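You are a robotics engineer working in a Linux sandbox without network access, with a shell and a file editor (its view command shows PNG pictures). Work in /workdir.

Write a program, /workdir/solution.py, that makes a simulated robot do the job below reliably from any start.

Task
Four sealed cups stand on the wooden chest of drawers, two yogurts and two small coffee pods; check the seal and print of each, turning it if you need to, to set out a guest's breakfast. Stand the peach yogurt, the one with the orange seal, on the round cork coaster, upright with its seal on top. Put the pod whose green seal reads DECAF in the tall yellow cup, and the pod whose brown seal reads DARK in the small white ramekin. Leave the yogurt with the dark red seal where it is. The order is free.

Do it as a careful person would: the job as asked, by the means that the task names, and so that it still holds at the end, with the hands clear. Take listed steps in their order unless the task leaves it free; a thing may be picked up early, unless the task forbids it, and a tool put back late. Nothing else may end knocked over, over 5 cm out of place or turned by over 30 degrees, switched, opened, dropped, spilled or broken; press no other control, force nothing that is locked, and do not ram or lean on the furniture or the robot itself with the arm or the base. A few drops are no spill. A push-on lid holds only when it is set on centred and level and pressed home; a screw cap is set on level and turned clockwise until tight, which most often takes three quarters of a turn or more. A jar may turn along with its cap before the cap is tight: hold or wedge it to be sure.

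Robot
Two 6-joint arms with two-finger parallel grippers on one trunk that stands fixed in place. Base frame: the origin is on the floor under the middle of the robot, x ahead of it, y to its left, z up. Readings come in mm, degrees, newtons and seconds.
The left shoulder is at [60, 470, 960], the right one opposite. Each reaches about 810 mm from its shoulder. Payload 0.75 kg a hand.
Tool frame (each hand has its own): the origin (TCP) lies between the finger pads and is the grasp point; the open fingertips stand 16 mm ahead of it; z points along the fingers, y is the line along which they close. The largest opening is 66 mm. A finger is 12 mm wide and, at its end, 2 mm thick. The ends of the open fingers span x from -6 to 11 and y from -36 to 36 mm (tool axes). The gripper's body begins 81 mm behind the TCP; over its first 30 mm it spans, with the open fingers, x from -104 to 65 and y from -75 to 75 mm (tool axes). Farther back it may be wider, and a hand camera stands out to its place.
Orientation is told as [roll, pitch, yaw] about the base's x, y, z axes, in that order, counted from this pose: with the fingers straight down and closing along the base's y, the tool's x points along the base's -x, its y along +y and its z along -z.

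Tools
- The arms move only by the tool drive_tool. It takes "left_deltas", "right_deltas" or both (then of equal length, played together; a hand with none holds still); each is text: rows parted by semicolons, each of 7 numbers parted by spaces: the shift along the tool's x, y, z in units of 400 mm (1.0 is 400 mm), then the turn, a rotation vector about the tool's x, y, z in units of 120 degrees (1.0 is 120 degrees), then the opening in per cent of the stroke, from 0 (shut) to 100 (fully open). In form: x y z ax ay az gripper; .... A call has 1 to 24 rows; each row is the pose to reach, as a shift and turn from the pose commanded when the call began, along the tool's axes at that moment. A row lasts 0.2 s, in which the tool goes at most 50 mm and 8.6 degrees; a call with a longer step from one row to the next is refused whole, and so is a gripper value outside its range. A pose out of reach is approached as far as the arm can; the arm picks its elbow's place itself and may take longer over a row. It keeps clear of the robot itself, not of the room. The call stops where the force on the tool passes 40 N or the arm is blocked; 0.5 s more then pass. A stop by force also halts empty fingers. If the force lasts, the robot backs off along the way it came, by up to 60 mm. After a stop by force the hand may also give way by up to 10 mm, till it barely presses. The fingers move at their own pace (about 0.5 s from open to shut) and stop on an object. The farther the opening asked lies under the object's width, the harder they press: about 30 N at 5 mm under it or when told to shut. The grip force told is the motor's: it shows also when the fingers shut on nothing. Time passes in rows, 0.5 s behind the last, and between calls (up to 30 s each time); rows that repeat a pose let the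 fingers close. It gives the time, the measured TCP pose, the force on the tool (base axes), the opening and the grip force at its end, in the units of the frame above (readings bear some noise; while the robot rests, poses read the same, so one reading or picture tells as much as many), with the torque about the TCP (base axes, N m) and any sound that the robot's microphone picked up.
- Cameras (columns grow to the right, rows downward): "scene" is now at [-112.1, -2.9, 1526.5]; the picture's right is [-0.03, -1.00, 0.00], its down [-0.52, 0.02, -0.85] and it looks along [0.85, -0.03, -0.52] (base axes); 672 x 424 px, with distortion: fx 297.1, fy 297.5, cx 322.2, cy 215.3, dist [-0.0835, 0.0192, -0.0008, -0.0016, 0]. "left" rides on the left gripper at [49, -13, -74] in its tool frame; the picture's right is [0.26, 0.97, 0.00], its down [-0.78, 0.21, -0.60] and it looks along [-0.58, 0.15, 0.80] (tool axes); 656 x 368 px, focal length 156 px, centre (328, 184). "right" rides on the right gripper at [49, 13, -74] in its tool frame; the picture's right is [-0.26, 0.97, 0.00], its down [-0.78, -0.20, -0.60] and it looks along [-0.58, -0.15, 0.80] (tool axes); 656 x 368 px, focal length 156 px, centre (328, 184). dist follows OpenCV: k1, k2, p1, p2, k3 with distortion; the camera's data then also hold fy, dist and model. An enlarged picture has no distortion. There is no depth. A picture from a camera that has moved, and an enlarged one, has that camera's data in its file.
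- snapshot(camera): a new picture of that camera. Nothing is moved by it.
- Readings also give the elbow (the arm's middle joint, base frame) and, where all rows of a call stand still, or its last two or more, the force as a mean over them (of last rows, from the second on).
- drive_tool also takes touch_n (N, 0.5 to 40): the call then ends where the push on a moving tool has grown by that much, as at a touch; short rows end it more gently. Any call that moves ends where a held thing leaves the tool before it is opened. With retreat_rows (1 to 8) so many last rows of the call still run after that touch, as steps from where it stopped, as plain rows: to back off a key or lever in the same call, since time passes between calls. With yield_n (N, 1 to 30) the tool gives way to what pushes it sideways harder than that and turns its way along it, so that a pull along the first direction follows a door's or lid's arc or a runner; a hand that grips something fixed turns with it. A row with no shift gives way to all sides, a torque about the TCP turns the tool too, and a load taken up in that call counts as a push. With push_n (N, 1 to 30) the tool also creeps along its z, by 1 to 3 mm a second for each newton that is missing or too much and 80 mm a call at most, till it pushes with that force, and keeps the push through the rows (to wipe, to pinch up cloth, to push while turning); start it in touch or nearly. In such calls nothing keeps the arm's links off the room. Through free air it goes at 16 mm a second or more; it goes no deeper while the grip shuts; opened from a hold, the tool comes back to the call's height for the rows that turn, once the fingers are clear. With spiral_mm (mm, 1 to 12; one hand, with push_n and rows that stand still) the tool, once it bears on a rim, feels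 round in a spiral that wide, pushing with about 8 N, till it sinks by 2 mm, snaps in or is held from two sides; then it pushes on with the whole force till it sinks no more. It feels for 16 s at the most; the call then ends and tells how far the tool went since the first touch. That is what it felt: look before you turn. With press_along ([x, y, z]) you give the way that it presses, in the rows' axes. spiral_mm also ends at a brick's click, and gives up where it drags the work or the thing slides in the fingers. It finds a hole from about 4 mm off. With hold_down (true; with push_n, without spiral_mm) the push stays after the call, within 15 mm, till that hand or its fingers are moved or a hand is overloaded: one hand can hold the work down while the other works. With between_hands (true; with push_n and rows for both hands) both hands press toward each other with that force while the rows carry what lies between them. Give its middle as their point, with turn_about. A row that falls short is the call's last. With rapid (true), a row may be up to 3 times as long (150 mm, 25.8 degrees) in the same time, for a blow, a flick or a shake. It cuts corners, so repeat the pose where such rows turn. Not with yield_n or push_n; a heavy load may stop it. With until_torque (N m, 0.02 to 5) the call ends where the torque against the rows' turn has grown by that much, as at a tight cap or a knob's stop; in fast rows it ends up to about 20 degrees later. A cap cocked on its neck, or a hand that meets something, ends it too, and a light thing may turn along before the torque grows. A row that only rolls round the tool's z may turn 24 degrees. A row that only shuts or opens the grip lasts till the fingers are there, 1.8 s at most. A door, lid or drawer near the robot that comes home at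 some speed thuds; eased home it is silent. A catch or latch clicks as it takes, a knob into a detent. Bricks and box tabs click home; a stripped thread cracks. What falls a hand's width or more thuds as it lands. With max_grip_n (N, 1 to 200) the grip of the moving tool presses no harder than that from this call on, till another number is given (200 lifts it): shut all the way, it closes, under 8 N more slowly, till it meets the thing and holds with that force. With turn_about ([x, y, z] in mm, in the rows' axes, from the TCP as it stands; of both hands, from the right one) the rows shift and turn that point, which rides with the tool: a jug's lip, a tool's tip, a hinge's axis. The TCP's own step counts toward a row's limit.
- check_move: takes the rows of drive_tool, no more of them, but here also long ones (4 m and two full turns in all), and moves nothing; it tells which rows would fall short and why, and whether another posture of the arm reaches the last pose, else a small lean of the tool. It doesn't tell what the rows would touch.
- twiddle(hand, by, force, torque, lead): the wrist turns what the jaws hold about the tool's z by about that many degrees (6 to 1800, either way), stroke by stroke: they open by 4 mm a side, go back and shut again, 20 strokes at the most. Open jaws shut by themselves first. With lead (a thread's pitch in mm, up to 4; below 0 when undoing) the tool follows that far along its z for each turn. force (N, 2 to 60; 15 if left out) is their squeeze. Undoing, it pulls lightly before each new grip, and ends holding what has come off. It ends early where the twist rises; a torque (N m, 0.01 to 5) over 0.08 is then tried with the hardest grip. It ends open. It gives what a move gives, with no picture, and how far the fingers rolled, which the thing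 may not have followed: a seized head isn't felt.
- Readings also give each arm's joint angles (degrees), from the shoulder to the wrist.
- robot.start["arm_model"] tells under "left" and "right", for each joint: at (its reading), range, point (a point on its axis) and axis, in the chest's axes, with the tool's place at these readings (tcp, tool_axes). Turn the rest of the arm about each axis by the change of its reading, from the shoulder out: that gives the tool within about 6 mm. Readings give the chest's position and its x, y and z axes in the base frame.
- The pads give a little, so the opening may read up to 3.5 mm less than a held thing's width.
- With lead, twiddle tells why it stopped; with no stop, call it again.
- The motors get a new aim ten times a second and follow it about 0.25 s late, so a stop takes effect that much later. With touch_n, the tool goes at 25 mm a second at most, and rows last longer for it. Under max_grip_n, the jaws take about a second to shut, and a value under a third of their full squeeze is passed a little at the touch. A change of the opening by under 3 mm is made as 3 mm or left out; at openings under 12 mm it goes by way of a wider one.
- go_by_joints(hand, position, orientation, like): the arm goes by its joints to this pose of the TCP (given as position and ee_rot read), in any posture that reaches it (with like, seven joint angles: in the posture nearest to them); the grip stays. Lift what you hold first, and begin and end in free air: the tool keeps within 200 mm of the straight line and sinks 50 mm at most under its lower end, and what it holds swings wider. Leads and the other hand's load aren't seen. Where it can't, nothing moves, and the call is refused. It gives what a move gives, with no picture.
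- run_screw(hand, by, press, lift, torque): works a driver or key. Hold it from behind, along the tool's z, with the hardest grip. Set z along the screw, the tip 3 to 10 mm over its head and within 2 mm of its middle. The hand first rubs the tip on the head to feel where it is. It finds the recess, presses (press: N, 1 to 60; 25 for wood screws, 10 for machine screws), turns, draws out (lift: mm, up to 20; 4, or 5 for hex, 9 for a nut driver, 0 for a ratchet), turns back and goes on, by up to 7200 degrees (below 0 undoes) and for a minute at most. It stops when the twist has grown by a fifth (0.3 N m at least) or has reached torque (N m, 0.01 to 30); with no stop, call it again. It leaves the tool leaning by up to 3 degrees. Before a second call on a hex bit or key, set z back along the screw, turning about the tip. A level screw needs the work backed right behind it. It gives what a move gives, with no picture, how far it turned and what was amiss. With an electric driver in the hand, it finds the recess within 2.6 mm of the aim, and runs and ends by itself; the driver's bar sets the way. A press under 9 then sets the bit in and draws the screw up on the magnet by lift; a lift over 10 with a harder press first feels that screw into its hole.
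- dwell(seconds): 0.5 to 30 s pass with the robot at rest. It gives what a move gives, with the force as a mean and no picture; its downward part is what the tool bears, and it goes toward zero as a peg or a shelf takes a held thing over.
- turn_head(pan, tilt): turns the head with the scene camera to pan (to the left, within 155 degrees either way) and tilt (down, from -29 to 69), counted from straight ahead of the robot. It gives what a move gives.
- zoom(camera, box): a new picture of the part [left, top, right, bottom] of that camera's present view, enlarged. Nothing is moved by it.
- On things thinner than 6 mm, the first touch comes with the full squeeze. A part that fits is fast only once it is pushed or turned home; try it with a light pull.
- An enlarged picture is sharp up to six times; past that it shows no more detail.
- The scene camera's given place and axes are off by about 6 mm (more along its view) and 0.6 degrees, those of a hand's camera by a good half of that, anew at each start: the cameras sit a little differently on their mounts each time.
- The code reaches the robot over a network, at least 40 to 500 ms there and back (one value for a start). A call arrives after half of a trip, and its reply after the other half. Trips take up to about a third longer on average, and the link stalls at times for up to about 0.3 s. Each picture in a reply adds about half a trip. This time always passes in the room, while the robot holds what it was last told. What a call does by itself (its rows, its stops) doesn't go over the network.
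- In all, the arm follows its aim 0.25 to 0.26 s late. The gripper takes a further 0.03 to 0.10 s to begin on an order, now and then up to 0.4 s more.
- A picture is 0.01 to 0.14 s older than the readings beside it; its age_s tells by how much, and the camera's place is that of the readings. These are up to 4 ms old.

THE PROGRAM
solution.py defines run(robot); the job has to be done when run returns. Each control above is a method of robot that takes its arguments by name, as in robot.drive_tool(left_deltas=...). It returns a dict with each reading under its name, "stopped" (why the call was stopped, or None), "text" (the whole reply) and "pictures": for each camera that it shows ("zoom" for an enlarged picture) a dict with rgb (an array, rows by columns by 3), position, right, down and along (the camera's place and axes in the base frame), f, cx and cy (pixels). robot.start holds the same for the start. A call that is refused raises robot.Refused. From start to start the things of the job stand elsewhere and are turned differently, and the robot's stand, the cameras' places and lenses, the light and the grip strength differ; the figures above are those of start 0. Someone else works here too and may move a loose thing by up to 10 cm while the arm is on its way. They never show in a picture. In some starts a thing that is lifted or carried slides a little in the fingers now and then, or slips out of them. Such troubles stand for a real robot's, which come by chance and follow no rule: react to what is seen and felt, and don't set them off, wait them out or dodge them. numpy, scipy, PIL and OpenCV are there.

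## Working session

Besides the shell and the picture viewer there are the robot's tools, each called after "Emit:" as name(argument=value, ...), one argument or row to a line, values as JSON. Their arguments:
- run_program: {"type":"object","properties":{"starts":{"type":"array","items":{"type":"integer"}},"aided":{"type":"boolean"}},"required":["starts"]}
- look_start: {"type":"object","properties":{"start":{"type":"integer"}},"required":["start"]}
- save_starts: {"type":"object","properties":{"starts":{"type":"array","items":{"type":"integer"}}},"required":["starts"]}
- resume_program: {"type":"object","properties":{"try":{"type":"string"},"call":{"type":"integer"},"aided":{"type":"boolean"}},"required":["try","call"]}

Start 0 reads:
time: 0.0
left_position: [386.9, 387.1, 1156.7]
left_ee_rot: [0.2, 0.7, 0.0]
left_force: [0.5, -0.5, -0.2]
left_moment: [-0.01, -0.05, -0.01]
left_finger_gap: 66.0
left_gripper_force: 0.2
left_joint angles: [14.2, -0.8, 0.0, 72.2, 0.0, 109.4, 14.1]
left_elbow: [114.0, 455.8, 1261.0]
right_position: [300.4, -469.9, 1158.7]
right_ee_rot: [0.1, 0.3, 0.0]
right_force: [0.4, 0.3, 0.0]
right_moment: [0.02, 0.06, -0.01]
right_finger_gap: 66.0
right_gripper_force: 0.0
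right_joint angles: [0.0, -19.3, 0.0, 90.7, 0.1, 108.9, -0.1]
right_elbow: [16.9, -470.0, 1263.0]
chest position: [-0.0, 0.1, 960.0]
chest axes: [[1.0, 0.0, 0.0], [0.0, 1.0, 0.0], [0.0, 0.0, 1.0]]
head pan, tilt: [-1.7, 31.4]
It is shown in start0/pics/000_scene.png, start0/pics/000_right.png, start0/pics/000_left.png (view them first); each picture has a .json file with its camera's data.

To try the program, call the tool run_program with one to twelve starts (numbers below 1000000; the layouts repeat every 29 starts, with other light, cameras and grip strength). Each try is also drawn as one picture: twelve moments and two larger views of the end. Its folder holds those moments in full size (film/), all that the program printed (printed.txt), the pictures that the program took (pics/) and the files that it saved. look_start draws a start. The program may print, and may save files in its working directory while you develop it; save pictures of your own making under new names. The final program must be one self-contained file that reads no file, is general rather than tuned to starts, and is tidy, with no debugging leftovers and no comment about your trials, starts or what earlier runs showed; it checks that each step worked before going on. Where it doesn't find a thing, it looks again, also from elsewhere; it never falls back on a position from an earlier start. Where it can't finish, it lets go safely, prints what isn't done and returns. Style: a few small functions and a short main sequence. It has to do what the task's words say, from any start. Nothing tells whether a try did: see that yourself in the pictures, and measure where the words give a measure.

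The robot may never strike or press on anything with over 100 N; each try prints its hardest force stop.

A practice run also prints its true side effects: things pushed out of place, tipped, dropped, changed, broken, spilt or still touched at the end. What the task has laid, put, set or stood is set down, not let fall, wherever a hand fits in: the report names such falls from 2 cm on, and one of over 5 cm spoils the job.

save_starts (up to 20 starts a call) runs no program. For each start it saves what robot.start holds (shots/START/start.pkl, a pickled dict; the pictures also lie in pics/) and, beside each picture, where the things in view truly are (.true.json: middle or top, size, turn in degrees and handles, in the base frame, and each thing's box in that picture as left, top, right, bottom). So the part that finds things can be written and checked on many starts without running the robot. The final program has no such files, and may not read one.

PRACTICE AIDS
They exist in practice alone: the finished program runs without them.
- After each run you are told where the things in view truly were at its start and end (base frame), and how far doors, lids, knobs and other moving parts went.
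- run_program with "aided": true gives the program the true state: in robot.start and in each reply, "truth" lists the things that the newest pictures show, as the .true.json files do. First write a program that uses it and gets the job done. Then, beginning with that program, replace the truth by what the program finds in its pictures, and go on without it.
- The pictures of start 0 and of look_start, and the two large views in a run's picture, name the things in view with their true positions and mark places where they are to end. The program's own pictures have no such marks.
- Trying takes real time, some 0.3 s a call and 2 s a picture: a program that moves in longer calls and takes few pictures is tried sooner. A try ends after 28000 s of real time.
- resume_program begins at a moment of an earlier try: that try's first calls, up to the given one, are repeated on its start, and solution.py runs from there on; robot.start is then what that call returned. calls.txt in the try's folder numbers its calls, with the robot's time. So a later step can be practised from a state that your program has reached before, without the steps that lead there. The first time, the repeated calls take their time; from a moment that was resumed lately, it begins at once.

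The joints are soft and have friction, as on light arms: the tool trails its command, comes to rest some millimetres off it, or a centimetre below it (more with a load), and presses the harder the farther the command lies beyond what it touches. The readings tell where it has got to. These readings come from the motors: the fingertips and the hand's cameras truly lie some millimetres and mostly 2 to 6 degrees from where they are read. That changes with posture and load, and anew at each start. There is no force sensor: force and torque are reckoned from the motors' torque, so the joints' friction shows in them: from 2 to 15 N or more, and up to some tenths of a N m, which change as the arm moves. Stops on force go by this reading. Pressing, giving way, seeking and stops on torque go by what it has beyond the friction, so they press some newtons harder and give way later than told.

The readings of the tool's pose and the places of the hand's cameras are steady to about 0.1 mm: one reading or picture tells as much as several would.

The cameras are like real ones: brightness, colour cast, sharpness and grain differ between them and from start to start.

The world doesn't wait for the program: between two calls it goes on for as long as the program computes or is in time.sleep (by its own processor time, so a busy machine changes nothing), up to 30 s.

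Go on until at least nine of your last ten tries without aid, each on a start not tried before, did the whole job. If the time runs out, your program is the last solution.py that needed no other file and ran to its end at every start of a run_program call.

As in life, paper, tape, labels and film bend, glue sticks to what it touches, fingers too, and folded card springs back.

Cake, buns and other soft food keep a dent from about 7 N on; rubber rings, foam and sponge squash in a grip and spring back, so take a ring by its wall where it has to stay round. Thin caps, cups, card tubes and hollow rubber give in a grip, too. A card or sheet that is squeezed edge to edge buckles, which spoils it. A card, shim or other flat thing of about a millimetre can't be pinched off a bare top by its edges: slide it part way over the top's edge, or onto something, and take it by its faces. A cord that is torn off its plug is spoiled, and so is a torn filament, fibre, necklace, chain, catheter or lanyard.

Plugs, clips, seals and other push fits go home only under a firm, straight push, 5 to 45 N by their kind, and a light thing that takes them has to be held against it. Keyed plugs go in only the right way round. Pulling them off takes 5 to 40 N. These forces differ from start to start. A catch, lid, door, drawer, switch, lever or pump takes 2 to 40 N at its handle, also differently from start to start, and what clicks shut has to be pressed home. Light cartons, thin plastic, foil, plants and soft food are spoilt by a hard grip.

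```bash
cd /workdir; ls -laR . | head -50; cat start0/pics/*.json; nproc; free -g; python3 -c "import cv2, scipy, numpy, PIL; print(cv2.__version__, scipy.__version__, numpy.__version__, PIL.__version__)"; python3 --version
```

```text
.:
total 16
drwxr-xr-x  4 agent agent 4096 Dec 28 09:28 .
drwxr-xr-x 22 root  root  4096 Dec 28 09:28 ..
drwxr-xr-x  2 agent agent 4096 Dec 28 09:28 pics
drwxr-xr-x  3 agent agent 4096 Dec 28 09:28 start0

./pics:
total 8
drwxr-xr-x 2 agent agent 4096 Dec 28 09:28 .
drwxr-xr-x 4 agent agent 4096 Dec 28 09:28 ..

./start0:
total 12
drwxr-xr-x 3 agent agent 4096 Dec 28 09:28 .
drwxr-xr-x 4 agent agent 4096 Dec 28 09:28 ..
drwxr-xr-x 2 agent agent 4096 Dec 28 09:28 pics

./start0/pics:
total 1172
drwxr-xr-x 2 agent agent   4096 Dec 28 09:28 .
drwxr-xr-x 3 agent agent   4096 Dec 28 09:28 ..
-rw-r--r-- 1 agent agent    194 Jan  1  1970 000_left.json
-rw-r--r-- 1 agent agent 351733 Jan  1  1970 000_left.png
-rw-r--r-- 1 agent agent    198 Jan  1  1970 000_right.json
-rw-r--r-- 1 agent agent 418487 Jan  1  1970 000_right.png
-rw-r--r-- 1 agent agent    275 Jan  1  1970 000_scene.json
-rw-r--r-- 1 agent agent 404976 Jan  1  1970 000_scene.png
{"position": [340.2, 373.6, 1230.5], "right": [-0.255, 0.9669, 0.007], "down": [0.7832, 0.2024, 0.5879], "along": [0.5671, 0.1554, -0.8089], "f": 155.7, "cx": 328.0, "cy": 184.0, "age_s": 0.034}{"position": [251.2, -456.5, 1232.9], "right": [0.2564, 0.9666, 0.0017], "down": [0.7781, -0.2075, 0.5929], "along": [0.5734, -0.1506, -0.8053], "f": 155.7, "cx": 328.0, "cy": 184.0, "age_s": 0.018}{"position": [-112.1, -2.9, 1526.5], "right": [-0.0305, -0.9995, 0.0], "down": [-0.5201, 0.0159, -0.854], "along": [0.8536, -0.026, -0.5203], "f": 297.1, "cx": 322.2, "cy": 215.3, "fy": 297.5, "dist": [-0.0835, 0.0192, -0.0008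, -0.0016, 0], "model": "radial", "age_s": 0.021}2
               total        used        free      shared  buff/cache   available
Mem:               3           0           3           0           0           3
Swap:              0           0           0
4.12.0 1.16.1 2.3.5 12.3.0
Python 3.13.15
```

View /workdir/start0/pics/000_scene.png

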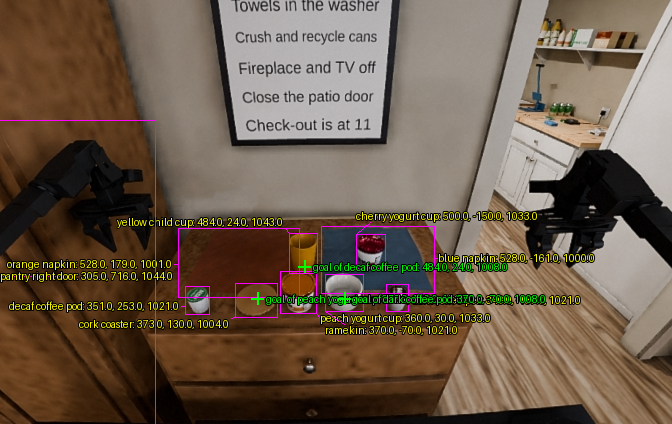

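View /workdir/start0/pics/000_left.png

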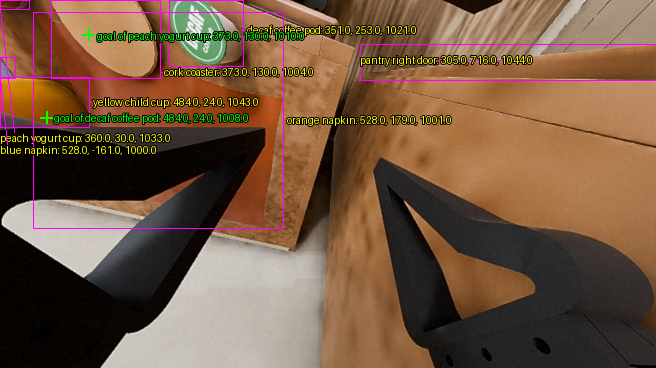

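View /workdir/start0/pics/000_right.png

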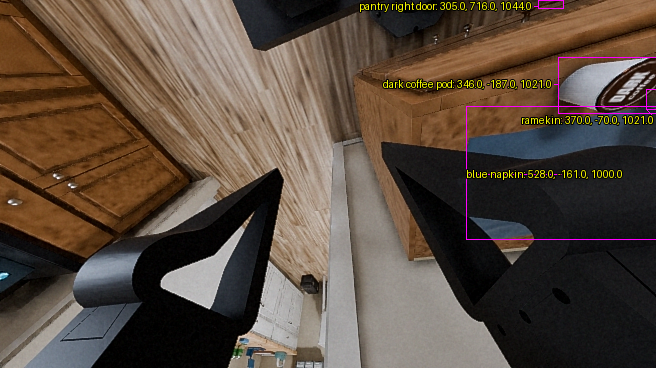

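Emit:
save_starts(
  starts=[0,1,2,3,4,5,6,7,8,9,10,11,12,13,14,15,16,17,18,19],
)

```text
shots/0: start.pkl, pics/000_scene.true.json, pics/000_right.true.json, pics/000_left.true.json
shots/1: start.pkl, pics/000_scene.true.json, pics/000_right.true.json, pics/000_left.true.json
shots/2: start.pkl, pics/000_scene.true.json, pics/000_right.true.json, pics/000_left.true.json
shots/3: start.pkl, pics/000_scene.true.json, pics/000_right.true.json, pics/000_left.true.json
shots/4: start.pkl, pics/000_scene.true.json, pics/000_right.true.json, pics/000_left.true.json
shots/5: start.pkl, pics/000_scene.true.json, pics/000_right.true.json, pics/000_left.true.json
shots/6: start.pkl, pics/000_scene.true.json, pics/000_right.true.json, pics/000_left.true.json
shots/7: start.pkl, pics/000_scene.true.json, pics/000_right.true.json, pics/000_left.true.json
shots/8: start.pkl, pics/000_scene.true.json, pics/000_right.true.json, pics/000_left.true.json
shots/9: start.pkl, pics/000_scene.true.json, pics/000_right.true.json, pics/000_left.true.json
shots/10: start.pkl, pics/000_scene.true.json, pics/000_right.true.json, pics/000_left.true.json
shots/11: start.pkl, pics/000_scene.true.json, pics/000_right.true.json, pics/000_left.true.json
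shots/12: start.pkl, pics/000_scene.true.json, pics/000_right.true.json, pics/000_left.true.json
shots/13: start.pkl, pics/000_scene.true.json, pics/000_right.true.json, pics/000_left.true.json
shots/14: start.pkl, pics/000_scene.true.json, pics/000_right.true.json, pics/000_left.true.json
shots/15: start.pkl, pics/000_scene.true.json, pics/000_right.true.json, pics/000_left.true.json
shots/16: start.pkl, pics/000_scene.true.json, pics/000_right.true.json, pics/000_left.true.json
shots/17: start.pkl, pics/000_scene.true.json, pics/000_right.true.json, pics/000_left.true.json
shots/18: start.pkl, pics/000_scene.true.json, pics/000_right.true.json, pics/000_left.true.json
shots/19: start.pkl, pics/000_scene.true.json, pics/000_right.true.json, pics/000_left.true.json
```

Emit:
look_start(
  start=1,
)

```text
time: 0.0
left_position: [300.3, 469.2, 1158.1]
left_ee_rot: [0.0, 0.4, 0.1]
left_force: [0.1, 0.6, 1.0]
left_moment: [0.02, 0.0, 0.01]
left_finger_gap: 65.9
left_gripper_force: 0.2
left_joint angles: [0.1, -19.3, 0.0, 90.8, 0.0, 108.9, 0.2]
left_elbow: [17.2, 470.1, 1262.9]
right_position: [300.4, -470.0, 1158.5]
right_ee_rot: [0.1, 0.3, -0.2]
right_force: [-0.2, 0.3, 0.8]
right_moment: [-0.01, 0.01, 0.05]
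right_finger_gap: 65.9
right_gripper_force: 0.1
right_joint angles: [-0.1, -19.3, 0.0, 90.7, 0.1, 108.9, 0.1]
right_elbow: [17.0, -470.0, 1262.8]
chest position: [-0.0, 0.0, 960.1]
chest axes: [[1.0, 0.0, 0.0], [0.0, 1.0, 0.0], [0.0, 0.0, 1.0]]
head pan, tilt: [3.1, 37.5]
pictures: runs/002_start1/pics/000_scene.png, runs/002_start1/pics/000_right.png, runs/002_start1/pics/000_left.png
```

```bash
cd /workdir; ls shots/0 shots/0/pics; cat shots/0/pics/000_scene.true.json; echo; python3 -c "
import pickle
s=pickle.load(open('shots/0/start.pkl','rb'))
for k,v in s.items():
    if k=='pictures':
        for c,p in v.items(): print(c,{a:(b if a!='rgb' else b.shape) for a,b in p.items()})
    else: print(repr(k),':',v)
"
```

```text
shots/0:
pics
start.pkl

shots/0/pics:
000_left.json
000_left.png
000_left.true.json
000_right.json
000_right.png
000_right.true.json
000_scene.json
000_scene.png
000_scene.true.json
{"time_s": 0.0, "things": [{"name": "peach yogurt cup", "centre": [360.0, 30.0, 1033.0], "size": [78.0, 78.0, 66.0], "yaw": 90.0, "tilt": 0, "foot_top_z": [1000.0, 1065.0], "box": [280, 271, 316, 313]}, {"name": "cork coaster", "centre": [373.0, 130.0, 1004.0], "size": [96.0, 96.0, 6.0], "yaw": 90.0, "tilt": 1, "foot_top_z": [1000.0, 1007.0], "box": [235, 283, 277, 317]}, {"name": "decaf coffee pod", "centre": [351.0, 253.0, 1021.0], "size": [45.0, 45.0, 42.0], "yaw": 157.0, "tilt": 0, "foot_top_z": [1000.0, 1042.0], "box": [185, 286, 209, 314]}, {"name": "yellow child cup", "centre": [484.0, 24.0, 1043.0], "size": [68.0, 68.0, 85.0], "yaw": -51.0, "tilt": 1, "foot_top_z": [1000.0, 1087.0], "box": [289, 233, 317, 273]}, {"name": "dark coffee pod", "centre": [346.0, -187.0, 1021.0], "size": [45.0, 45.0, 42.0], "yaw": 165.0, "tilt": 0, "foot_top_z": [1000.0, 1042.0],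 "box": [386, 284, 408, 311]}, {"name": "ramekin", "centre": [370.0, -70.0, 1021.0], "size": [84.0, 84.0, 41.0], "yaw": 90.0, "tilt": 1, "foot_top_z": [1000.0, 1042.0], "box": [325, 274, 363, 311]}, {"name": "orange napkin", "centre": [528.0, 179.0, 1001.0], "corners": [[389.0, 321.0, 1001.0], [386.0, 50.0, 1001.0], [659.0, 42.0, 1001.0], [662.0, 313.0, 1001.0]], "top_z": 1002.0, "own_corners": [[389.0, 321.0, 1001.0], [386.0, 50.0, 1001.0], [659.0, 42.0, 1001.0], [662.0, 313.0, 1001.0]], "lies_open": 1.0, "box": [178, 228, 299, 297]}, {"name": "pantry right door", "centre": [305.0, 716.0, 1044.0], "handles": [[272.0, 899.0, 1050.0]], "moves": "turns", "axis": [0.0, 0.0, 1.0], "pivot": [296.0, 504.0, 112.0], "now": 0.0, "shut_open": [0.0, 100.0], "box": [-37, 120, 155, 438]}, {"name": "cherry yogurt cup", "centre": [500.0, -150.0, 1033.0], "size": [78.0, 78.0, 66.0], "yaw": 90.0, "tilt": 0, "foot_top_z": [1000.0, 1066.0], "box": [356, 234, 385, 268]}, {"name": "blue napkin", "centre": [528.0, -161.0, 1000.0], "corners": [[389.0, -19.0, 1001.0], [386.0, -290.0, 1001.0], [659.0, -298.0, 1002.0], [662.0, -27.0, 1002.0]], "top_z": 1002.0, "own_corners": [[389.0, -19.0, 1001.0], [386.0, -290.0, 1001.0], [659.0, -298.0, 1002.0], [662.0, -27.0, 1002.0]], "lies_open": 1.0, "box": [321, 226, 434, 293]}]}
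'stopped' : None
'text' : time: 0.0
left_position: [386.9, 387.1, 1156.7]
left_ee_rot: [0.2, 0.7, 0.0]
left_force: [0.5, -0.5, -0.2]
left_moment: [-0.01, -0.05, -0.01]
left_finger_gap: 66.0
left_gripper_force: 0.2
left_joint angles: [14.2, -0.8, 0.0, 72.2, 0.0, 109.4, 14.1]
left_elbow: [114.0, 455.8, 1261.0]
right_position: [300.4, -469.9, 1158.7]
right_ee_rot: [0.1, 0.3, 0.0]
right_force: [0.4, 0.3, 0.0]
right_moment: [0.02, 0.06, -0.01]
right_finger_gap: 66.0
right_gripper_force: 0.0
right_joint angles: [0.0, -19.3, 0.0, 90.7, 0.1, 108.9, -0.1]
right_elbow: [16.9, -470.0, 1263.0]
chest position: [-0.0, 0.1, 960.0]
chest axes: [[1.0, 0.0, 0.0], [0.0, 1.0, 0.0], [0.0, 0.0, 1.0]]
head pan, tilt: [-1.7, 31.4]
'time' : 0.0
'left_position' : [386.9, 387.1, 1156.7]
'left_ee_rot' : [0.2, 0.7, 0.0]
'left_force' : [0.5, -0.5, -0.2]
'left_moment' : [-0.01, -0.05, -0.01]
'left_finger_gap' : 66.0
'left_gripper_force' : 0.2
'left_joint angles' : [14.2, -0.8, 0.0, 72.2, 0.0, 109.4, 14.1]
'left_elbow' : [114.0, 455.8, 1261.0]
'right_position' : [300.4, -469.9, 1158.7]
'right_ee_rot' : [0.1, 0.3, 0.0]
'right_force' : [0.4, 0.3, 0.0]
'right_moment' : [0.02, 0.06, -0.01]
'right_finger_gap' : 66.0
'right_gripper_force' : 0.0
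'right_joint angles' : [0.0, -19.3, 0.0, 90.7, 0.1, 108.9, -0.1]
'right_elbow' : [16.9, -470.0, 1263.0]
'chest position' : [-0.0, 0.1, 960.0]
'chest axes' : [[1.0, 0.0, 0.0], [0.0, 1.0, 0.0], [0.0, 0.0, 1.0]]
'head pan, tilt' : [-1.7, 31.4]
scene {'position': array([-112.1,   -2.9, 1526.5]), 'right': array([-0.0305, -0.9995,  0.    ]), 'down': array([-0.5201,  0.0159, -0.854 ]), 'along': array([ 0.8536, -0.026 , -0.5203]), 'f': 297.1, 'cx': 322.2, 'cy': 215.3, 'fy': 297.5, 'dist': array([-0.0835,  0.0192, -0.0008, -0.0016,  0.    ]), 'model': 'radial', 'age_s': 0.021, 'rgb': (424, 672, 3)}
right {'position': array([ 251.2, -456.5, 1232.9]), 'right': array([0.2564, 0.9666, 0.0017]), 'down': array([ 0.7781, -0.2075,  0.5929]), 'along': array([ 0.5734, -0.1506, -0.8053]), 'f': 155.7, 'cx': 328.0, 'cy': 184.0, 'age_s': 0.018, 'rgb': (368, 656, 3)}
left {'position': array([ 340.2,  373.6, 1230.5]), 'right': array([-0.255 ,  0.9669,  0.007 ]), 'down': array([0.7832, 0.2024, 0.5879]), 'along': array([ 0.5671,  0.1554, -0.8089]), 'f': 155.7, 'cx': 328.0, 'cy': 184.0, 'age_s': 0.034, 'rgb': (368, 656, 3)}
'arm_model' : {'left': {'at': [14.19, -0.76, 0.0, 72.17, 0.03, 109.36, 14.14], 'range': [[-175.0, 175.0], [-104.0, 70.0], [0.0, 0.0], [2.0, 178.0], [-175.0, 175.0], [-105.0, 126.0], [-175.0, 175.0]], 'point': [[60.0, 470.0, -48.0], [60.0, 470.0, 0.0], [60.0, 470.0, 0.0], [113.9, 456.4, 300.8], [297.7, 409.9, 364.5], [389.5, 386.7, 396.4], [388.2, 387.0, 291.7]], 'axis': [[0.0, 0.0, -1.0], [0.2451, 0.9695, 0.0], [0.0, 0.0, 0.0], [0.2451, 0.9695, 0.0], [-0.9189, 0.2323, -0.3189], [0.2453, 0.9695, -0.0005], [0.013, -0.0027, 0.9999]], 'slides': [False, False, False, False, False, False, False], 'tcp': [387.0, 387.2, 196.7], 'tool_axes': [[-0.9999, 0.0001, 0.0122], [0.0002, 1.0, 0.0027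], [-0.0122, 0.0027, -0.9999]]}, 'right': {'at': [-0.02, -19.31, 0.0, 90.75, 0.1, 108.87, -0.07], 'range': [[-175.0, 175.0], [-104.0, 70.0], [0.0, 0.0], [2.0, 178.0], [-175.0, 175.0], [-105.0, 126.0], [-175.0, 175.0]], 'point': [[60.0, -470.0, -48.1], [60.0, -470.0, 0.0], [60.0, -470.0, 0.0], [17.0, -470.0, 302.8], [206.6, -470.0, 366.5], [301.4, -470.1, 398.3], [300.8, -469.9, 293.6]], 'axis': [[0.0, 0.0, 1.0], [0.0003, 1.0, 0.0], [0.0, 0.0, 0.0], [0.0003, 1.0, 0.0], [0.948, -0.0003, 0.3184], [-0.0002, 1.0, 0.0016], [-0.0054, 0.0016, -1.0]], 'slides': [False, False, False, False, False, False, False], 'tcp': [300.4, -469.8, 198.6], 'tool_axes': [[-1.0, -0.0007, 0.0046], [-0.0007, 1.0, 0.0016], [-0.0046, 0.0016, -1.0]]}}
```

View /workdir/runs/002_start1/pics/000_scene.png

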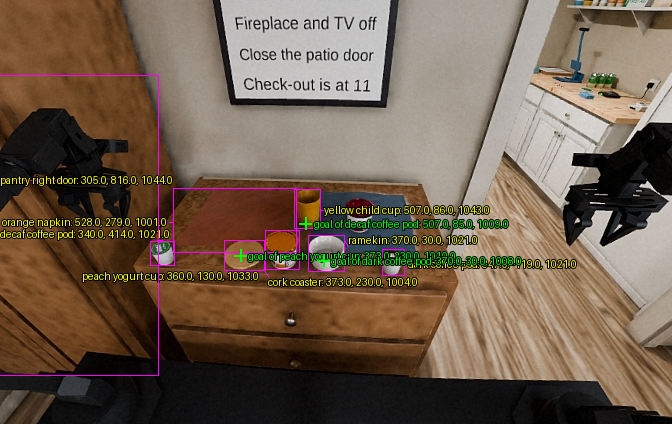

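```bash
cd /workdir; cat > tab.py <<'E'
import json,pickle,glob,os
for s in sorted(int(x) for x in os.listdir('shots')):
    t=json.load(open(f'shots/{s}/pics/000_scene.true.json'))['things']
    st=pickle.load(open(f'shots/{s}/start.pkl','rb'))
    d={x['name']:x for x in t}
    o=f'{s:3d} '
    for n in ['peach yogurt cup','cork coaster','decaf coffee pod','dark coffee pod','yellow child cup','ramekin','cherry yogurt cup','pantry right door']:
        if n in d: o+=f"{n[:5]} {[int(v) for v in d[n]['centre']]} t{d[n].get('tilt','')} "
        else: o+=n+' -- '
    print(o)
    print('     ',[x for x in d if x not in ['peach yogurt cup','cork coaster','decaf coffee pod','dark coffee pod','yellow child cup','ramekin','cherry yogurt cup','pantry right door','orange napkin','blue napkin']],st['left_position'],st['right_position'],st['head pan, tilt'], st['pictures']['scene']['position'], st['pictures']['scene']['f'], st['pictures']['left']['f'], st['chest position'])
E
python3 tab.py
python3 -c "
from PIL import Image
W=Image.new('RGB',(4*480,5*300))
for s in range(20):
    im=Image.open(f'shots/{s}/pics/000_scene.png').resize((480,300))
    W.paste(im,((s%4)*480,(s//4)*300))
W.save('m.png')"
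```

```text
  0 peach [360, 30, 1033] t0 cork  [373, 130, 1004] t1 decaf [351, 253, 1021] t0 dark  [346, -187, 1021] t0 yello [484, 24, 1043] t1 ramek [370, -70, 1021] t1 cherr [500, -150, 1033] t0 pantr [305, 716, 1044] t 
      [] [386.9, 387.1, 1156.7] [300.4, -469.9, 1158.7] [-1.7, 31.4] [-112.1   -2.9 1526.5] 297.1 155.7 [-0.0, 0.1, 960.0]
  1 peach [360, 130, 1033] t0 cork  [373, 230, 1004] t1 decaf [340, 414, 1021] t0 dark  [347, -119, 1021] t0 yello [507, 86, 1043] t1 ramek [370, 30, 1021] t1 cherry yogurt cup -- pantr [305, 816, 1044] t 
      [] [300.3, 469.2, 1158.1] [300.4, -470.0, 1158.5] [3.1, 37.5] [-115.8    4.9 1516.4] 294.1 155.7 [-0.0, 0.0, 960.1]
  2 peach [375, 90, 1033] t1 cork  [364, 211, 1004] t1 decaf [357, 313, 1021] t0 dark  [347, -191, 1021] t0 yello [505, 74, 1043] t1 ramek [362, -53, 1020] t0 cherr [500, -100, 1033] t0 pantr [305, 766, 1044] t 
      [] [293.0, 411.2, 1158.5] [300.6, -470.1, 1157.9] [-0.2, 44.3] [-1.210e+02 -3.000e-01  1.506e+03] 391.9 155.7 [-0.0, -0.0, 959.9]
  3 peach [360, 80, 1033] t0 cork  [381, 202, 1004] t1 decaf [344, 323, 1021] t0 dark  [360, -201, 1021] t0 yello [475, 72, 1043] t1 ramek [382, -38, 1021] t1 cherr [500, -100, 1033] t0 pantr [305, 766, 1044] t 
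      [] [293.1, 411.3, 1158.4] [300.7, -469.7, 1158.2] [15.2, 46.8] [-123.4   22.8 1499.2] 377.2 155.7 [-0.1, 0.0, 960.1]
  4 peach [360, 80, 1033] t0 cork  [373, 180, 1004] t1 decaf [355, 316, 1021] t0 dark  [349, -160, 1021] t0 yello [599, 43, 1043] t1 ramek [370, -20, 1021] t1 cherr [500, -100, 1033] t0 pantr [305, 766, 1044] t 
      [] [293.2, 411.3, 1158.0] [300.4, -470.2, 1158.5] [9.6, 33.6] [-114.7   15.6 1522.8] 299.0 155.7 [0.1, 0.2, 959.9]
  5 peach [360, 80, 1033] t0 cork  [375, 207, 1004] t1 decaf [347, 305, 1021] t0 dark  [354, -165, 1021] t0 yello [520, 47, 1043] t1 ramek [370, -20, 1021] t1 cherr [500, -100, 1033] t0 pantr [305, 766, 1044] t 
      [] [293.2, 410.7, 1158.2] [300.3, -469.9, 1158.5] [8.3, 40.2] [-118.6   12.9 1512.1] 322.1 155.7 [0.1, -0.0, 960.2]
  6 peach [360, 80, 1033] t0 cork  [373, 180, 1004] t1 decaf [352, 349, 1021] t0 dark  [362, -129, 1021] t0 yello [543, 62, 1043] t0 ramek [381, -25, 1021] t1 cherr [500, -100, 1033] t0 pantr [305, 766, 1044] t 
      [] [293.3, 411.3, 1158.0] [300.4, -470.0, 1158.5] [23.4, 36.5] [-122.6   36.5 1518.1] 297.9 155.7 [-0.0, 0.1, 960.1]
  7 peach [360, 80, 1033] t0 cork  [373, 180, 1004] t1 decaf [349, 280, 1021] t0 dark  [344, -128, 1021] t0 yello [490, 40, 1043] t1 ramek [370, -20, 1021] t1 cherr [500, -100, 1033] t0 pantr [305, 766, 1044] t 
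      [] [293.0, 411.3, 1158.5] [300.4, -470.1, 1158.8] [9.8, 32.5] [-114.1   16.1 1524.6] 356.1 155.7 [0.0, 0.2, 959.9]
  8 peach [360, 80, 1033] t0 cork  [373, 180, 1004] t1 decaf [353, 280, 1021] t0 dark  [347, -110, 1021] t0 yello [576, 27, 1043] t1 ramek [370, -20, 1021] t1 cherr [500, -100, 1033] t0 pantr [305, 766, 1044] t 
      [] [293.1, 411.2, 1157.9] [300.5, -469.7, 1158.8] [13.5, 36.3] [-117.5   21.5 1518.4] 352.6 155.7 [-0.0, -0.0, 960.0]
  9 peach [360, 80, 1033] t0 cork  [371, 197, 1004] t1 decaf [362, 302, 1021] t0 dark  [338, -108, 1021] t0 yello [491, 79, 1043] t1 ramek [370, -20, 1021] t1 cherr [500, -100, 1033] t0 pantr [305, 766, 1044] t 
      [] [293.0, 411.2, 1158.1] [300.6, -470.2, 1158.1] [-3.5, 37.1] [-115.6   -5.7 1517.2] 332.5 155.7 [-0.1, -0.0, 960.1]
 10 peach [360, 80, 1033] t0 cork  [355, 185, 1003] t1 decaf [349, 276, 1021] t0 dark  [346, -183, 1021] t0 yello [605, 71, 1043] t1 ramek [371, -51, 1021] t1 cherr [500, -100, 1033] t0 pantr [305, 766, 1044] t 
      [] [293.5, 411.1, 1158.7] [300.4, -469.8, 1159.1] [5.0, 38.5] [-116.8    8.  1515. ] 380.6 155.7 [0.1, 0.0, 960.1]
 11 peach [386, 74, 1033] t0 cork  [373, 180, 1004] t1 decaf [353, 314, 1021] t0 dark  [341, -149, 1021] t0 yello [579, 34, 1043] t1 ramek [371, -52, 1021] t1 cherr [500, -100, 1033] t0 pantr [305, 766, 1044] t 
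      [] [293.0, 411.0, 1157.8] [300.3, -470.6, 1158.5] [21.4, 41.5] [-124.7   32.2 1510.2] 337.8 155.7 [0.0, -0.1, 960.1]
 12 peach [360, 80, 1033] t0 cork  [373, 180, 1004] t1 decaf [350, 313, 1021] t0 dark  [356, -133, 1021] t0 yello [472, 87, 1043] t1 ramek [370, -20, 1021] t1 cherr [500, -100, 1033] t0 pantr [305, 766, 1044] t 
      [] [293.1, 410.9, 1158.1] [300.5, -470.5, 1157.7] [-6.8, 44.3] [-121.6  -10.2 1505.9] 300.6 155.7 [-0.0, -0.1, 960.0]
 13 peach [360, 80, 1033] t0 cork  [375, 236, 1004] t1 decaf [347, 336, 1021] t0 dark  [342, -107, 1021] t0 yello [518, 87, 1043] t2 ramek [370, -20, 1021] t1 cherr [500, -100, 1033] t0 pantr [305, 766, 1044] t 
      [] [293.1, 411.3, 1158.1] [300.3, -470.3, 1158.2] [0.3, 39.5] [-1.1710e+02  5.0000e-01  1.5133e+03] 335.0 155.7 [-0.1, 0.1, 960.0]
 14 peach [360, 80, 1033] t0 cork  [373, 180, 1004] t1 decaf [355, 260, 1021] t0 dark  [342, -108, 1021] t0 yello [520, 53, 1043] t0 ramek [370, -20, 1021] t1 cherr [500, -100, 1033] t0 pantr [305, 766, 1044] t 
      [] [292.8, 410.8, 1158.6] [300.7, -470.5, 1158.4] [2.8, 36.0] [-114.9    4.6 1518.8] 297.5 155.7 [-0.1, 0.0, 960.0]
 15 peach [360, 180, 1033] t0 cork  [373, 280, 1004] t1 decaf [355, 398, 1021] t0 dark  [352, -113, 1021] t0 yello [480, 141, 1043] t1 ramek [362, 78, 1021] t1 cherry yogurt cup -- pantr [305, 866, 1044] t 
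      ['linen chest top drawer'] [300.1, 469.7, 1158.2] [300.3, -469.7, 1158.7] [12.4, 36.8] [-117.4   19.6 1517.5] 316.9 155.7 [-0.2, 0.1, 960.0]
 16 peach [360, 80, 1033] t0 cork  [373, 180, 1004] t1 decaf [355, 260, 1021] t0 dark  [347, -120, 1021] t0 yello [543, 55, 1043] t0 ramek [380, -25, 1021] t1 cherr [500, -100, 1033] t0 pantr [305, 766, 1044] t 
      [] [293.1, 411.0, 1158.4] [300.7, -469.8, 1158.0] [-4.6, 43.0] [-120.1   -7.  1508. ] 314.9 155.7 [-0.1, -0.0, 960.0]
 17 peach [360, 80, 1033] t0 cork  [373, 180, 1004] t1 decaf [355, 260, 1021] t0 dark  [359, -125, 1021] t0 yello [521, 32, 1043] t1 ramek [370, -20, 1021] t1 cherr [500, -100, 1033] t0 pantr [305, 766, 1044] t 
      [] [293.2, 411.0, 1158.9] [300.5, -470.0, 1158.3] [18.2, 45.1] [-125.9   26.7 1504.7] 309.9 155.7 [0.1, 0.2, 960.1]
 18 peach [360, -20, 1033] t0 cork  [373, 80, 1004] t1 decaf [341, 188, 1021] t0 dark  [341, -206, 1021] t0 yello [510, -54, 1043] t1 ramek [370, -120, 1021] t1 cherr [500, -200, 1033] t0 pantr [305, 666, 1044] t 
      [] [229.0, 644.3, 1150.6] [300.5, -469.9, 1158.1] [12.3, 40.9] [-120.2   18.8 1511.2] 353.8 155.7 [-0.1, 0.0, 960.1]
 19 peach [360, 80, 1033] t0 cork  [373, 180, 1004] t1 decaf [355, 260, 1021] t0 dark  [340, -133, 1021] t0 yello [507, 66, 1043] t1 ramek [383, -17, 1021] t1 cherr [500, -100, 1033] t0 pantr [305, 766, 1044] t 
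      [] [293.5, 410.8, 1158.2] [300.6, -469.8, 1158.4] [-1.2, 34.8] [-114.    -1.9 1520.9] 359.6 155.7 [-0.1, 0.1, 959.9]
```

View /workdir/m.png

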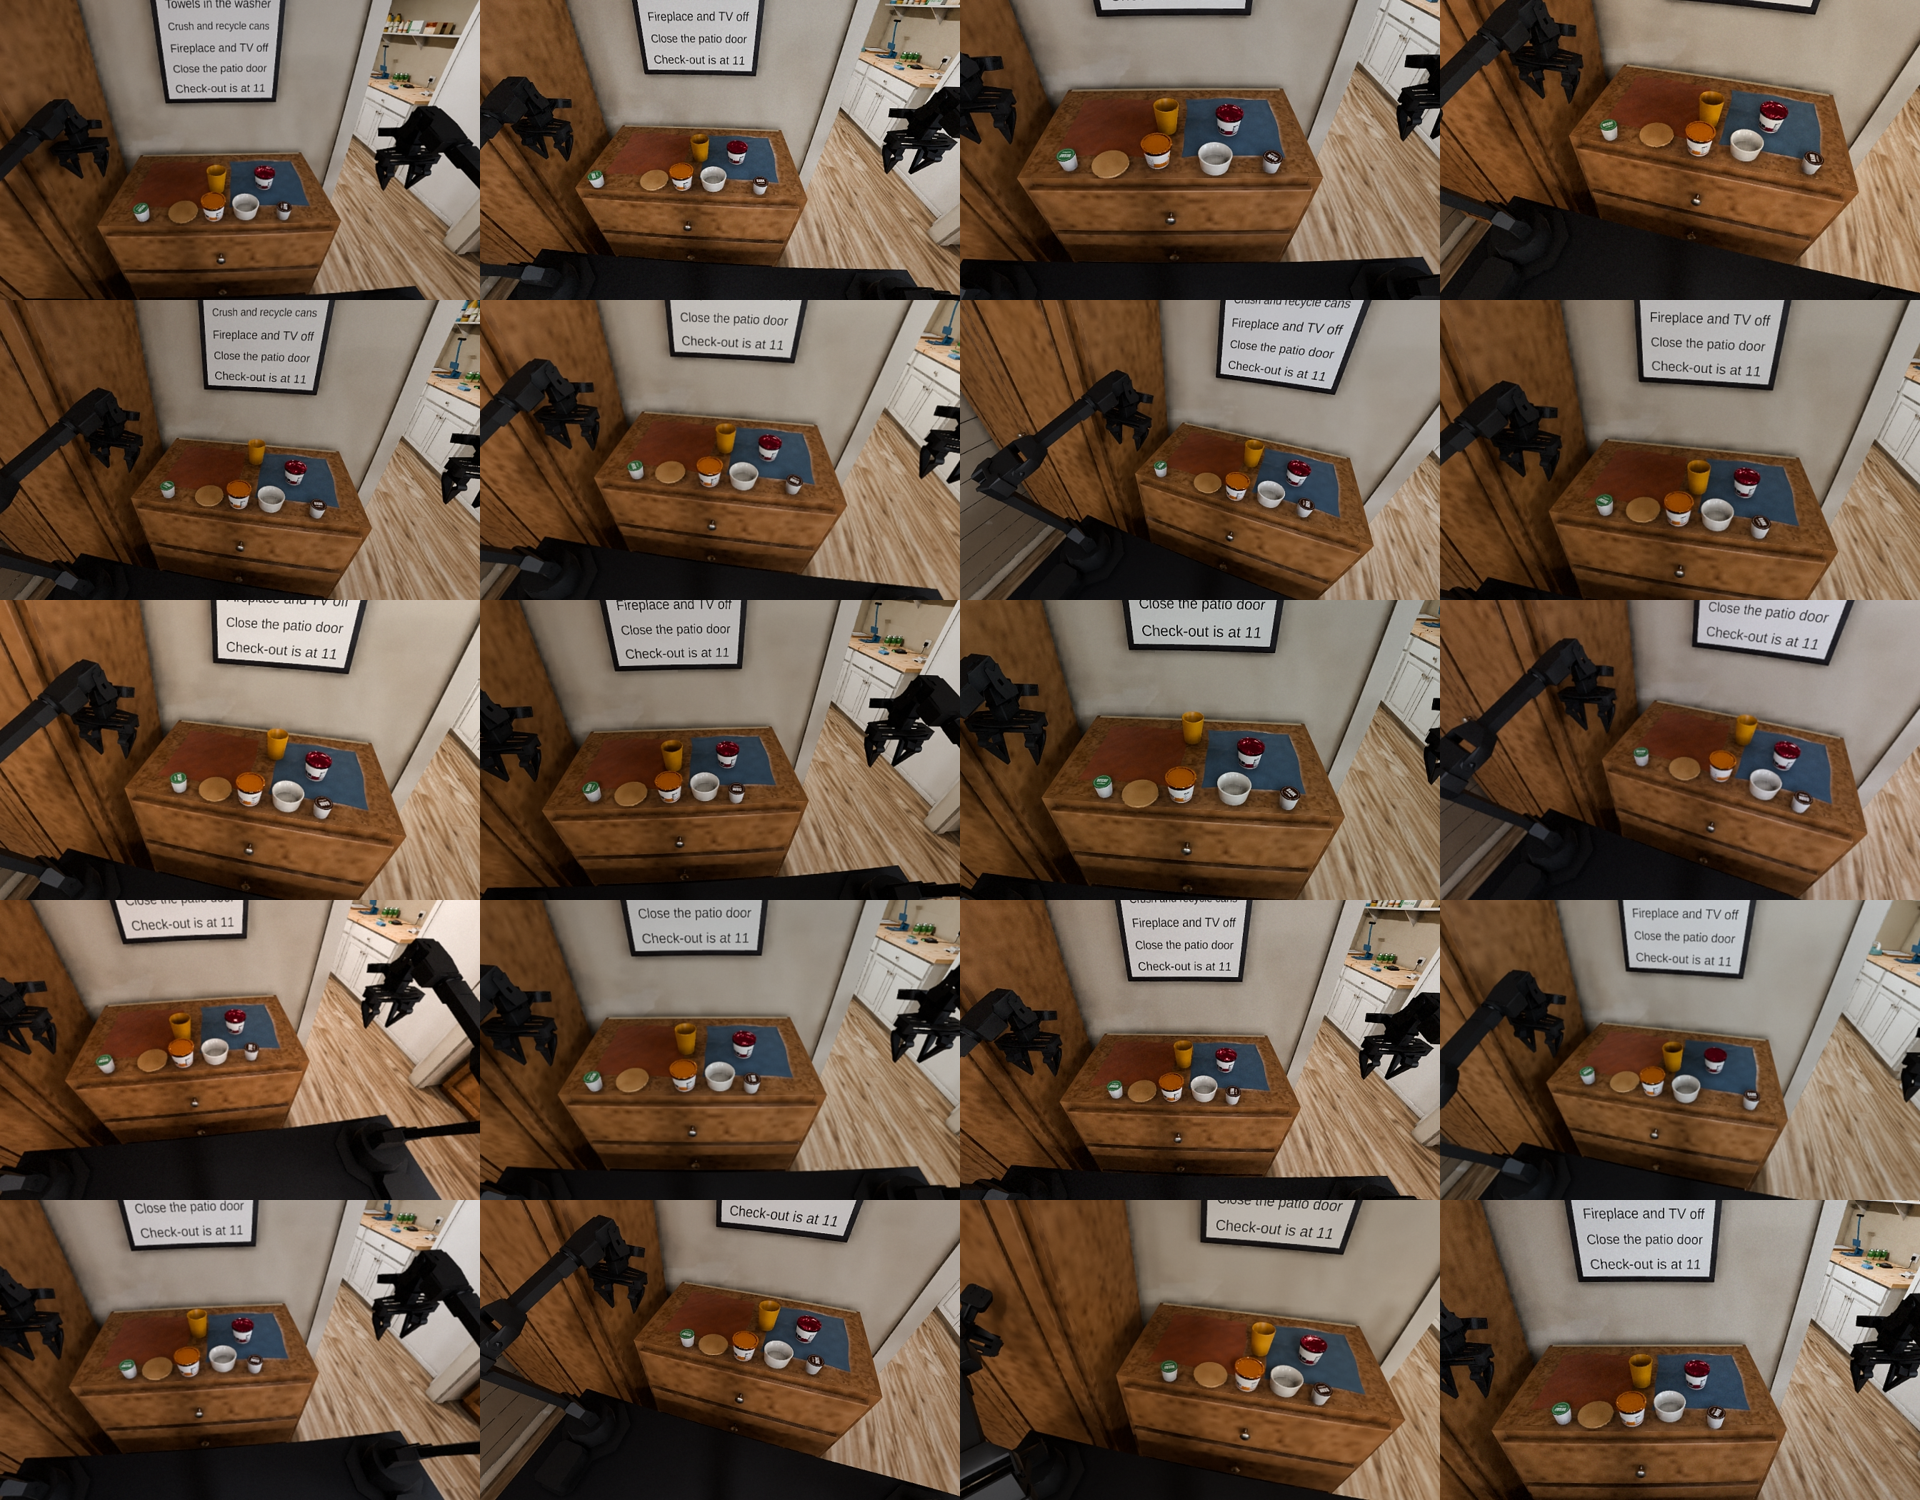

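Emit:
save_starts(
  starts=[20,21,22,23,24,25,26,27,28,29,30,31,44,47,58,59,76,100,101,102],
)

```text
shots/20: start.pkl, pics/000_scene.true.json, pics/000_right.true.json, pics/000_left.true.json
shots/21: start.pkl, pics/000_scene.true.json, pics/000_right.true.json, pics/000_left.true.json
shots/22: start.pkl, pics/000_scene.true.json, pics/000_right.true.json, pics/000_left.true.json
shots/23: start.pkl, pics/000_scene.true.json, pics/000_right.true.json, pics/000_left.true.json
shots/24: start.pkl, pics/000_scene.true.json, pics/000_right.true.json, pics/000_left.true.json
shots/25: start.pkl, pics/000_scene.true.json, pics/000_right.true.json, pics/000_left.true.json
shots/26: start.pkl, pics/000_scene.true.json, pics/000_right.true.json, pics/000_left.true.json
shots/27: start.pkl, pics/000_scene.true.json, pics/000_right.true.json, pics/000_left.true.json
shots/28: start.pkl, pics/000_scene.true.json, pics/000_right.true.json, pics/000_left.true.json
shots/29: start.pkl, pics/000_scene.true.json, pics/000_right.true.json, pics/000_left.true.json
shots/30: start.pkl, pics/000_scene.true.json, pics/000_right.true.json, pics/000_left.true.json
shots/31: start.pkl, pics/000_scene.true.json, pics/000_right.true.json, pics/000_left.true.json
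shots/44: start.pkl, pics/000_scene.true.json, pics/000_right.true.json, pics/000_left.true.json
shots/47: start.pkl, pics/000_scene.true.json, pics/000_right.true.json, pics/000_left.true.json
shots/58: start.pkl, pics/000_scene.true.json, pics/000_right.true.json, pics/000_left.true.json
shots/59: start.pkl, pics/000_scene.true.json, pics/000_right.true.json, pics/000_left.true.json
shots/76: start.pkl, pics/000_scene.true.json, pics/000_right.true.json, pics/000_left.true.json
shots/100: start.pkl, pics/000_scene.true.json, pics/000_right.true.json, pics/000_left.true.json
shots/101: start.pkl, pics/000_scene.true.json, pics/000_right.true.json, pics/000_left.true.json
shots/102: start.pkl, pics/000_scene.true.json, pics/000_right.true.json, pics/000_left.true.json
```

```bash
cd /workdir; cat > solution.py <<'E'
import numpy as np, pickle
def run(robot):
    r=robot.turn_head(pan=8,tilt=45)
    print(r['text']); print(r['pictures'].keys())
    r=robot.snapshot(camera='scene')
    print(r['text'])
    for box in ([230,150,450,290],[290,190,400,260],[230,190,340,260],[350,190,460,260],[300,150,410,220]):
        r=robot.zoom(camera='scene',box=box)
        print(r['text'], {k:(v if k!='rgb' else v.shape) for k,v in r['pictures']['zoom'].items()})
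    r=robot.snapshot(camera='left')
    r=robot.snapshot(camera='right')
    print(dir(robot))
    r=robot.check_move(left_deltas="0 -0.5 0 0 0 0 100; 0 -0.5 0 0 0.5 0 100")
    print(r)
    r=robot.drive_tool(right_deltas="0 0.1 0 0 0 0 100; 0 0.2 0 0 0 0 100")
    print({k:v for k,v in r.items() if k!='pictures'}, r['pictures'].keys())
E
```

```text
(no output)
```

Emit:
run_program(
  starts=[0],
  aided=true,
)

```text
start 0: the program ran to its end; ended at 4 s after 11 calls; force stops 0; side effects: none; picture: runs/004_start0/film.png
truly, at the start (base frame, mm): peach yogurt cup middle [360.0, 30.0, 1033.0], turned 90.0 degrees; cork coaster middle [373.0, 130.0, 1004.0], turned 90.0 degrees; decaf coffee pod middle [351.0, 253.0, 1021.0], turned 157.0 degrees; yellow child cup middle [484.0, 24.0, 1043.0], turned -51.0 degrees; dark coffee pod middle [346.0, -187.0, 1021.0], turned 165.0 degrees; ramekin middle [370.0, -70.0, 1021.0], turned 90.0 degrees; orange napkin middle [528.0, 179.0, 1001.0], its own corners [[389.0, 321.0, 1001.0], [386.0, 50.0, 1001.0], [659.0, 42.0, 1001.0], [662.0, 313.0, 1001.0]], 100% lying open; pantry right door middle [305.0, 716.0, 1044.0], turned to 0.0 degrees (shut 0.0, open 100.0); cherry yogurt cup middle [500.0, -150.0, 1033.0], turned 90.0 degrees; blue napkin middle [528.0, -161.0, 1000.0], its own corners [[389.0, -19.0, 1001.0], [386.0, -290.0, 1001.0], [659.0, -298.0, 1002.0], [662.0, -27.0, 1002.0]], 100% lying open
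truly, at the end (base frame, mm): peach yogurt cup middle [360.0, 30.0, 1033.0], turned 90.0 degrees; cork coaster middle [373.0, 130.0, 1004.0], turned 90.0 degrees; decaf coffee pod middle [351.0, 253.0, 1021.0], turned 157.0 degrees; yellow child cup middle [484.0, 24.0, 1043.0], turned -51.0 degrees; dark coffee pod middle [346.0, -187.0, 1021.0], turned 165.0 degrees; ramekin middle [370.0, -70.0, 1021.0], turned 90.0 degrees; orange napkin middle [528.0, 179.0, 1001.0], its own corners [[389.0, 321.0, 1001.0], [386.0, 50.0, 1001.0], [659.0, 42.0, 1001.0], [662.0, 313.0, 1001.0]], 100% lying open; cherry yogurt cup middle [500.0, -150.0, 1033.0], turned 90.0 degrees; pantry right door middle [305.0, 716.0, 1044.0], turned to 0.0 degrees (shut 0.0, open 100.0); blue napkin middle [528.0, -161.0, 1000.0], its own corners [[389.0, -19.0, 1001.0], [386.0, -290.0, 1001.0], [659.0, -298.0, 1002.0], [662.0, -27.0, 1002.0]], 100% lying open
truly, parts that move: pantry right door turns from 0 (shut) to 100 (open) degrees: 0 at the start, 0 to 0 on the way, 0 at the end
': [14.2, -0.8, 0.0, 72.2, -0.2, 109.4, 14.1], 'left_elbow': [114.0, 455.8, 1261.0], 'right_position': [296.4, -392.5, 1156.5], 'right_ee_rot': [-0.2, 0.6, -0.1], 'right_force': [-10.6, -3.9, -9.6], 'right_moment': [-0.16, 0.35, 0.02], 'right_finger_gap': 66.0, 'right_gripper_force': 0.1, 'right_joint angles': [18.1, -17.6, 0.0, 89.7, 0.1, 108.6, 18.1], 'right_elbow': [27.2, -481.1, 1264.2], "right joints allow a turn about the tool's z of": [150.0, -190.0], 'chest position': [-0.0, 0.1, 960.0], 'chest axes': [[1.0, 0.0, 0.0], [0.0, 1.0, 0.0], [0.0, 0.0, 1.0]], 'head pan, tilt': [8.0, 44.9], 'truth': [{'name': 'peach yogurt cup', 'centre': [360.0, 30.0, 1033.0], 'size': [78.0, 78.0, 66.0], 'yaw': 90.0, 'tilt':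 0, 'foot_top_z': [1000.0, 1065.0]}, {'name': 'cork coaster', 'centre': [373.0, 130.0, 1004.0], 'size': [96.0, 96.0, 6.0], 'yaw': 90.0, 'tilt': 1, 'foot_top_z': [1000.0, 1007.0]}, {'name': 'decaf coffee pod', 'centre': [351.0, 253.0, 1021.0], 'size': [45.0, 45.0, 42.0], 'yaw': 157.0, 'tilt': 0, 'foot_top_z': [1000.0, 1042.0]}, {'name': 'yellow child cup', 'centre': [484.0, 24.0, 1043.0], 'size': [68.0, 68.0, 85.0], 'yaw': -51.0, 'tilt': 1, 'foot_top_z': [1000.0, 1087.0]}, {'name': 'dark coffee pod', 'centre': [346.0, -187.0, 1021.0], 'size': [45.0, 45.0, 42.0], 'yaw': 165.0, 'tilt': 0, 'foot_top_z': [1000.0, 1042.0]}, {'name': 'ramekin', 'centre': [370.0, -70.0, 1021.0], 'size': [84.0, 84.0, 41.0], 'yaw': 90.0, 'tilt': 1, 'foot_top_z': [1000.0, 1042.0]}, {'name': 'orange napkin', 'centre': [528.0, 179.0, 1001.0], 'corners': [[389.0, 321.0, 1001.0], [386.0, 50.0, 1001.0], [659.0, 42.0, 1001.0], [662.0, 313.0, 1001.0]], 'top_z': 1002.0, 'own_corners': [[389.0, 321.0, 1001.0], [386.0, 50.0, 1001.0], [659.0, 42.0, 1001.0], [662.0, 313.0, 1001.0]], 'lies_open': 1.0}, {'name': 'cherry yogurt cup', 'centre': [500.0, -150.0, 1033.0], 'size': [78.0, 78.0, 66.0], 'yaw': 90.0, 'tilt': 0, 'foot_top_z': [1000.0, 1066.0]}, {'name': 'pantry right door', 'centre': [305.0, 716.0, 1044.0], 'handles': [[272.0, 899.0, 1050.0]], 'moves': 'turns', 'axis': [0.0, 0.0, 1.0], 'pivot': [296.0, 504.0, 112.0], 'now': 0.0, 'shut_open': [0.0, 100.0]}, {'name': 'blue napkin', 'centre': [528.0, -161.0, 1000.0], 'corners': [[389.0, -19.0, 1001.0], [386.0, -290.0, 1001.0], [659.0, -298.0, 1002.0], [662.0, -27.0, 1002.0]], 'top_z': 1002.0, 'own_corners': [[389.0, -19.0, 1001.0], [386.0, -290.0, 1001.0], [659.0, -298.0, 1002.0], [662.0, -27.0, 1002.0]], 'lies_open': 1.0}]} dict_keys([])
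```

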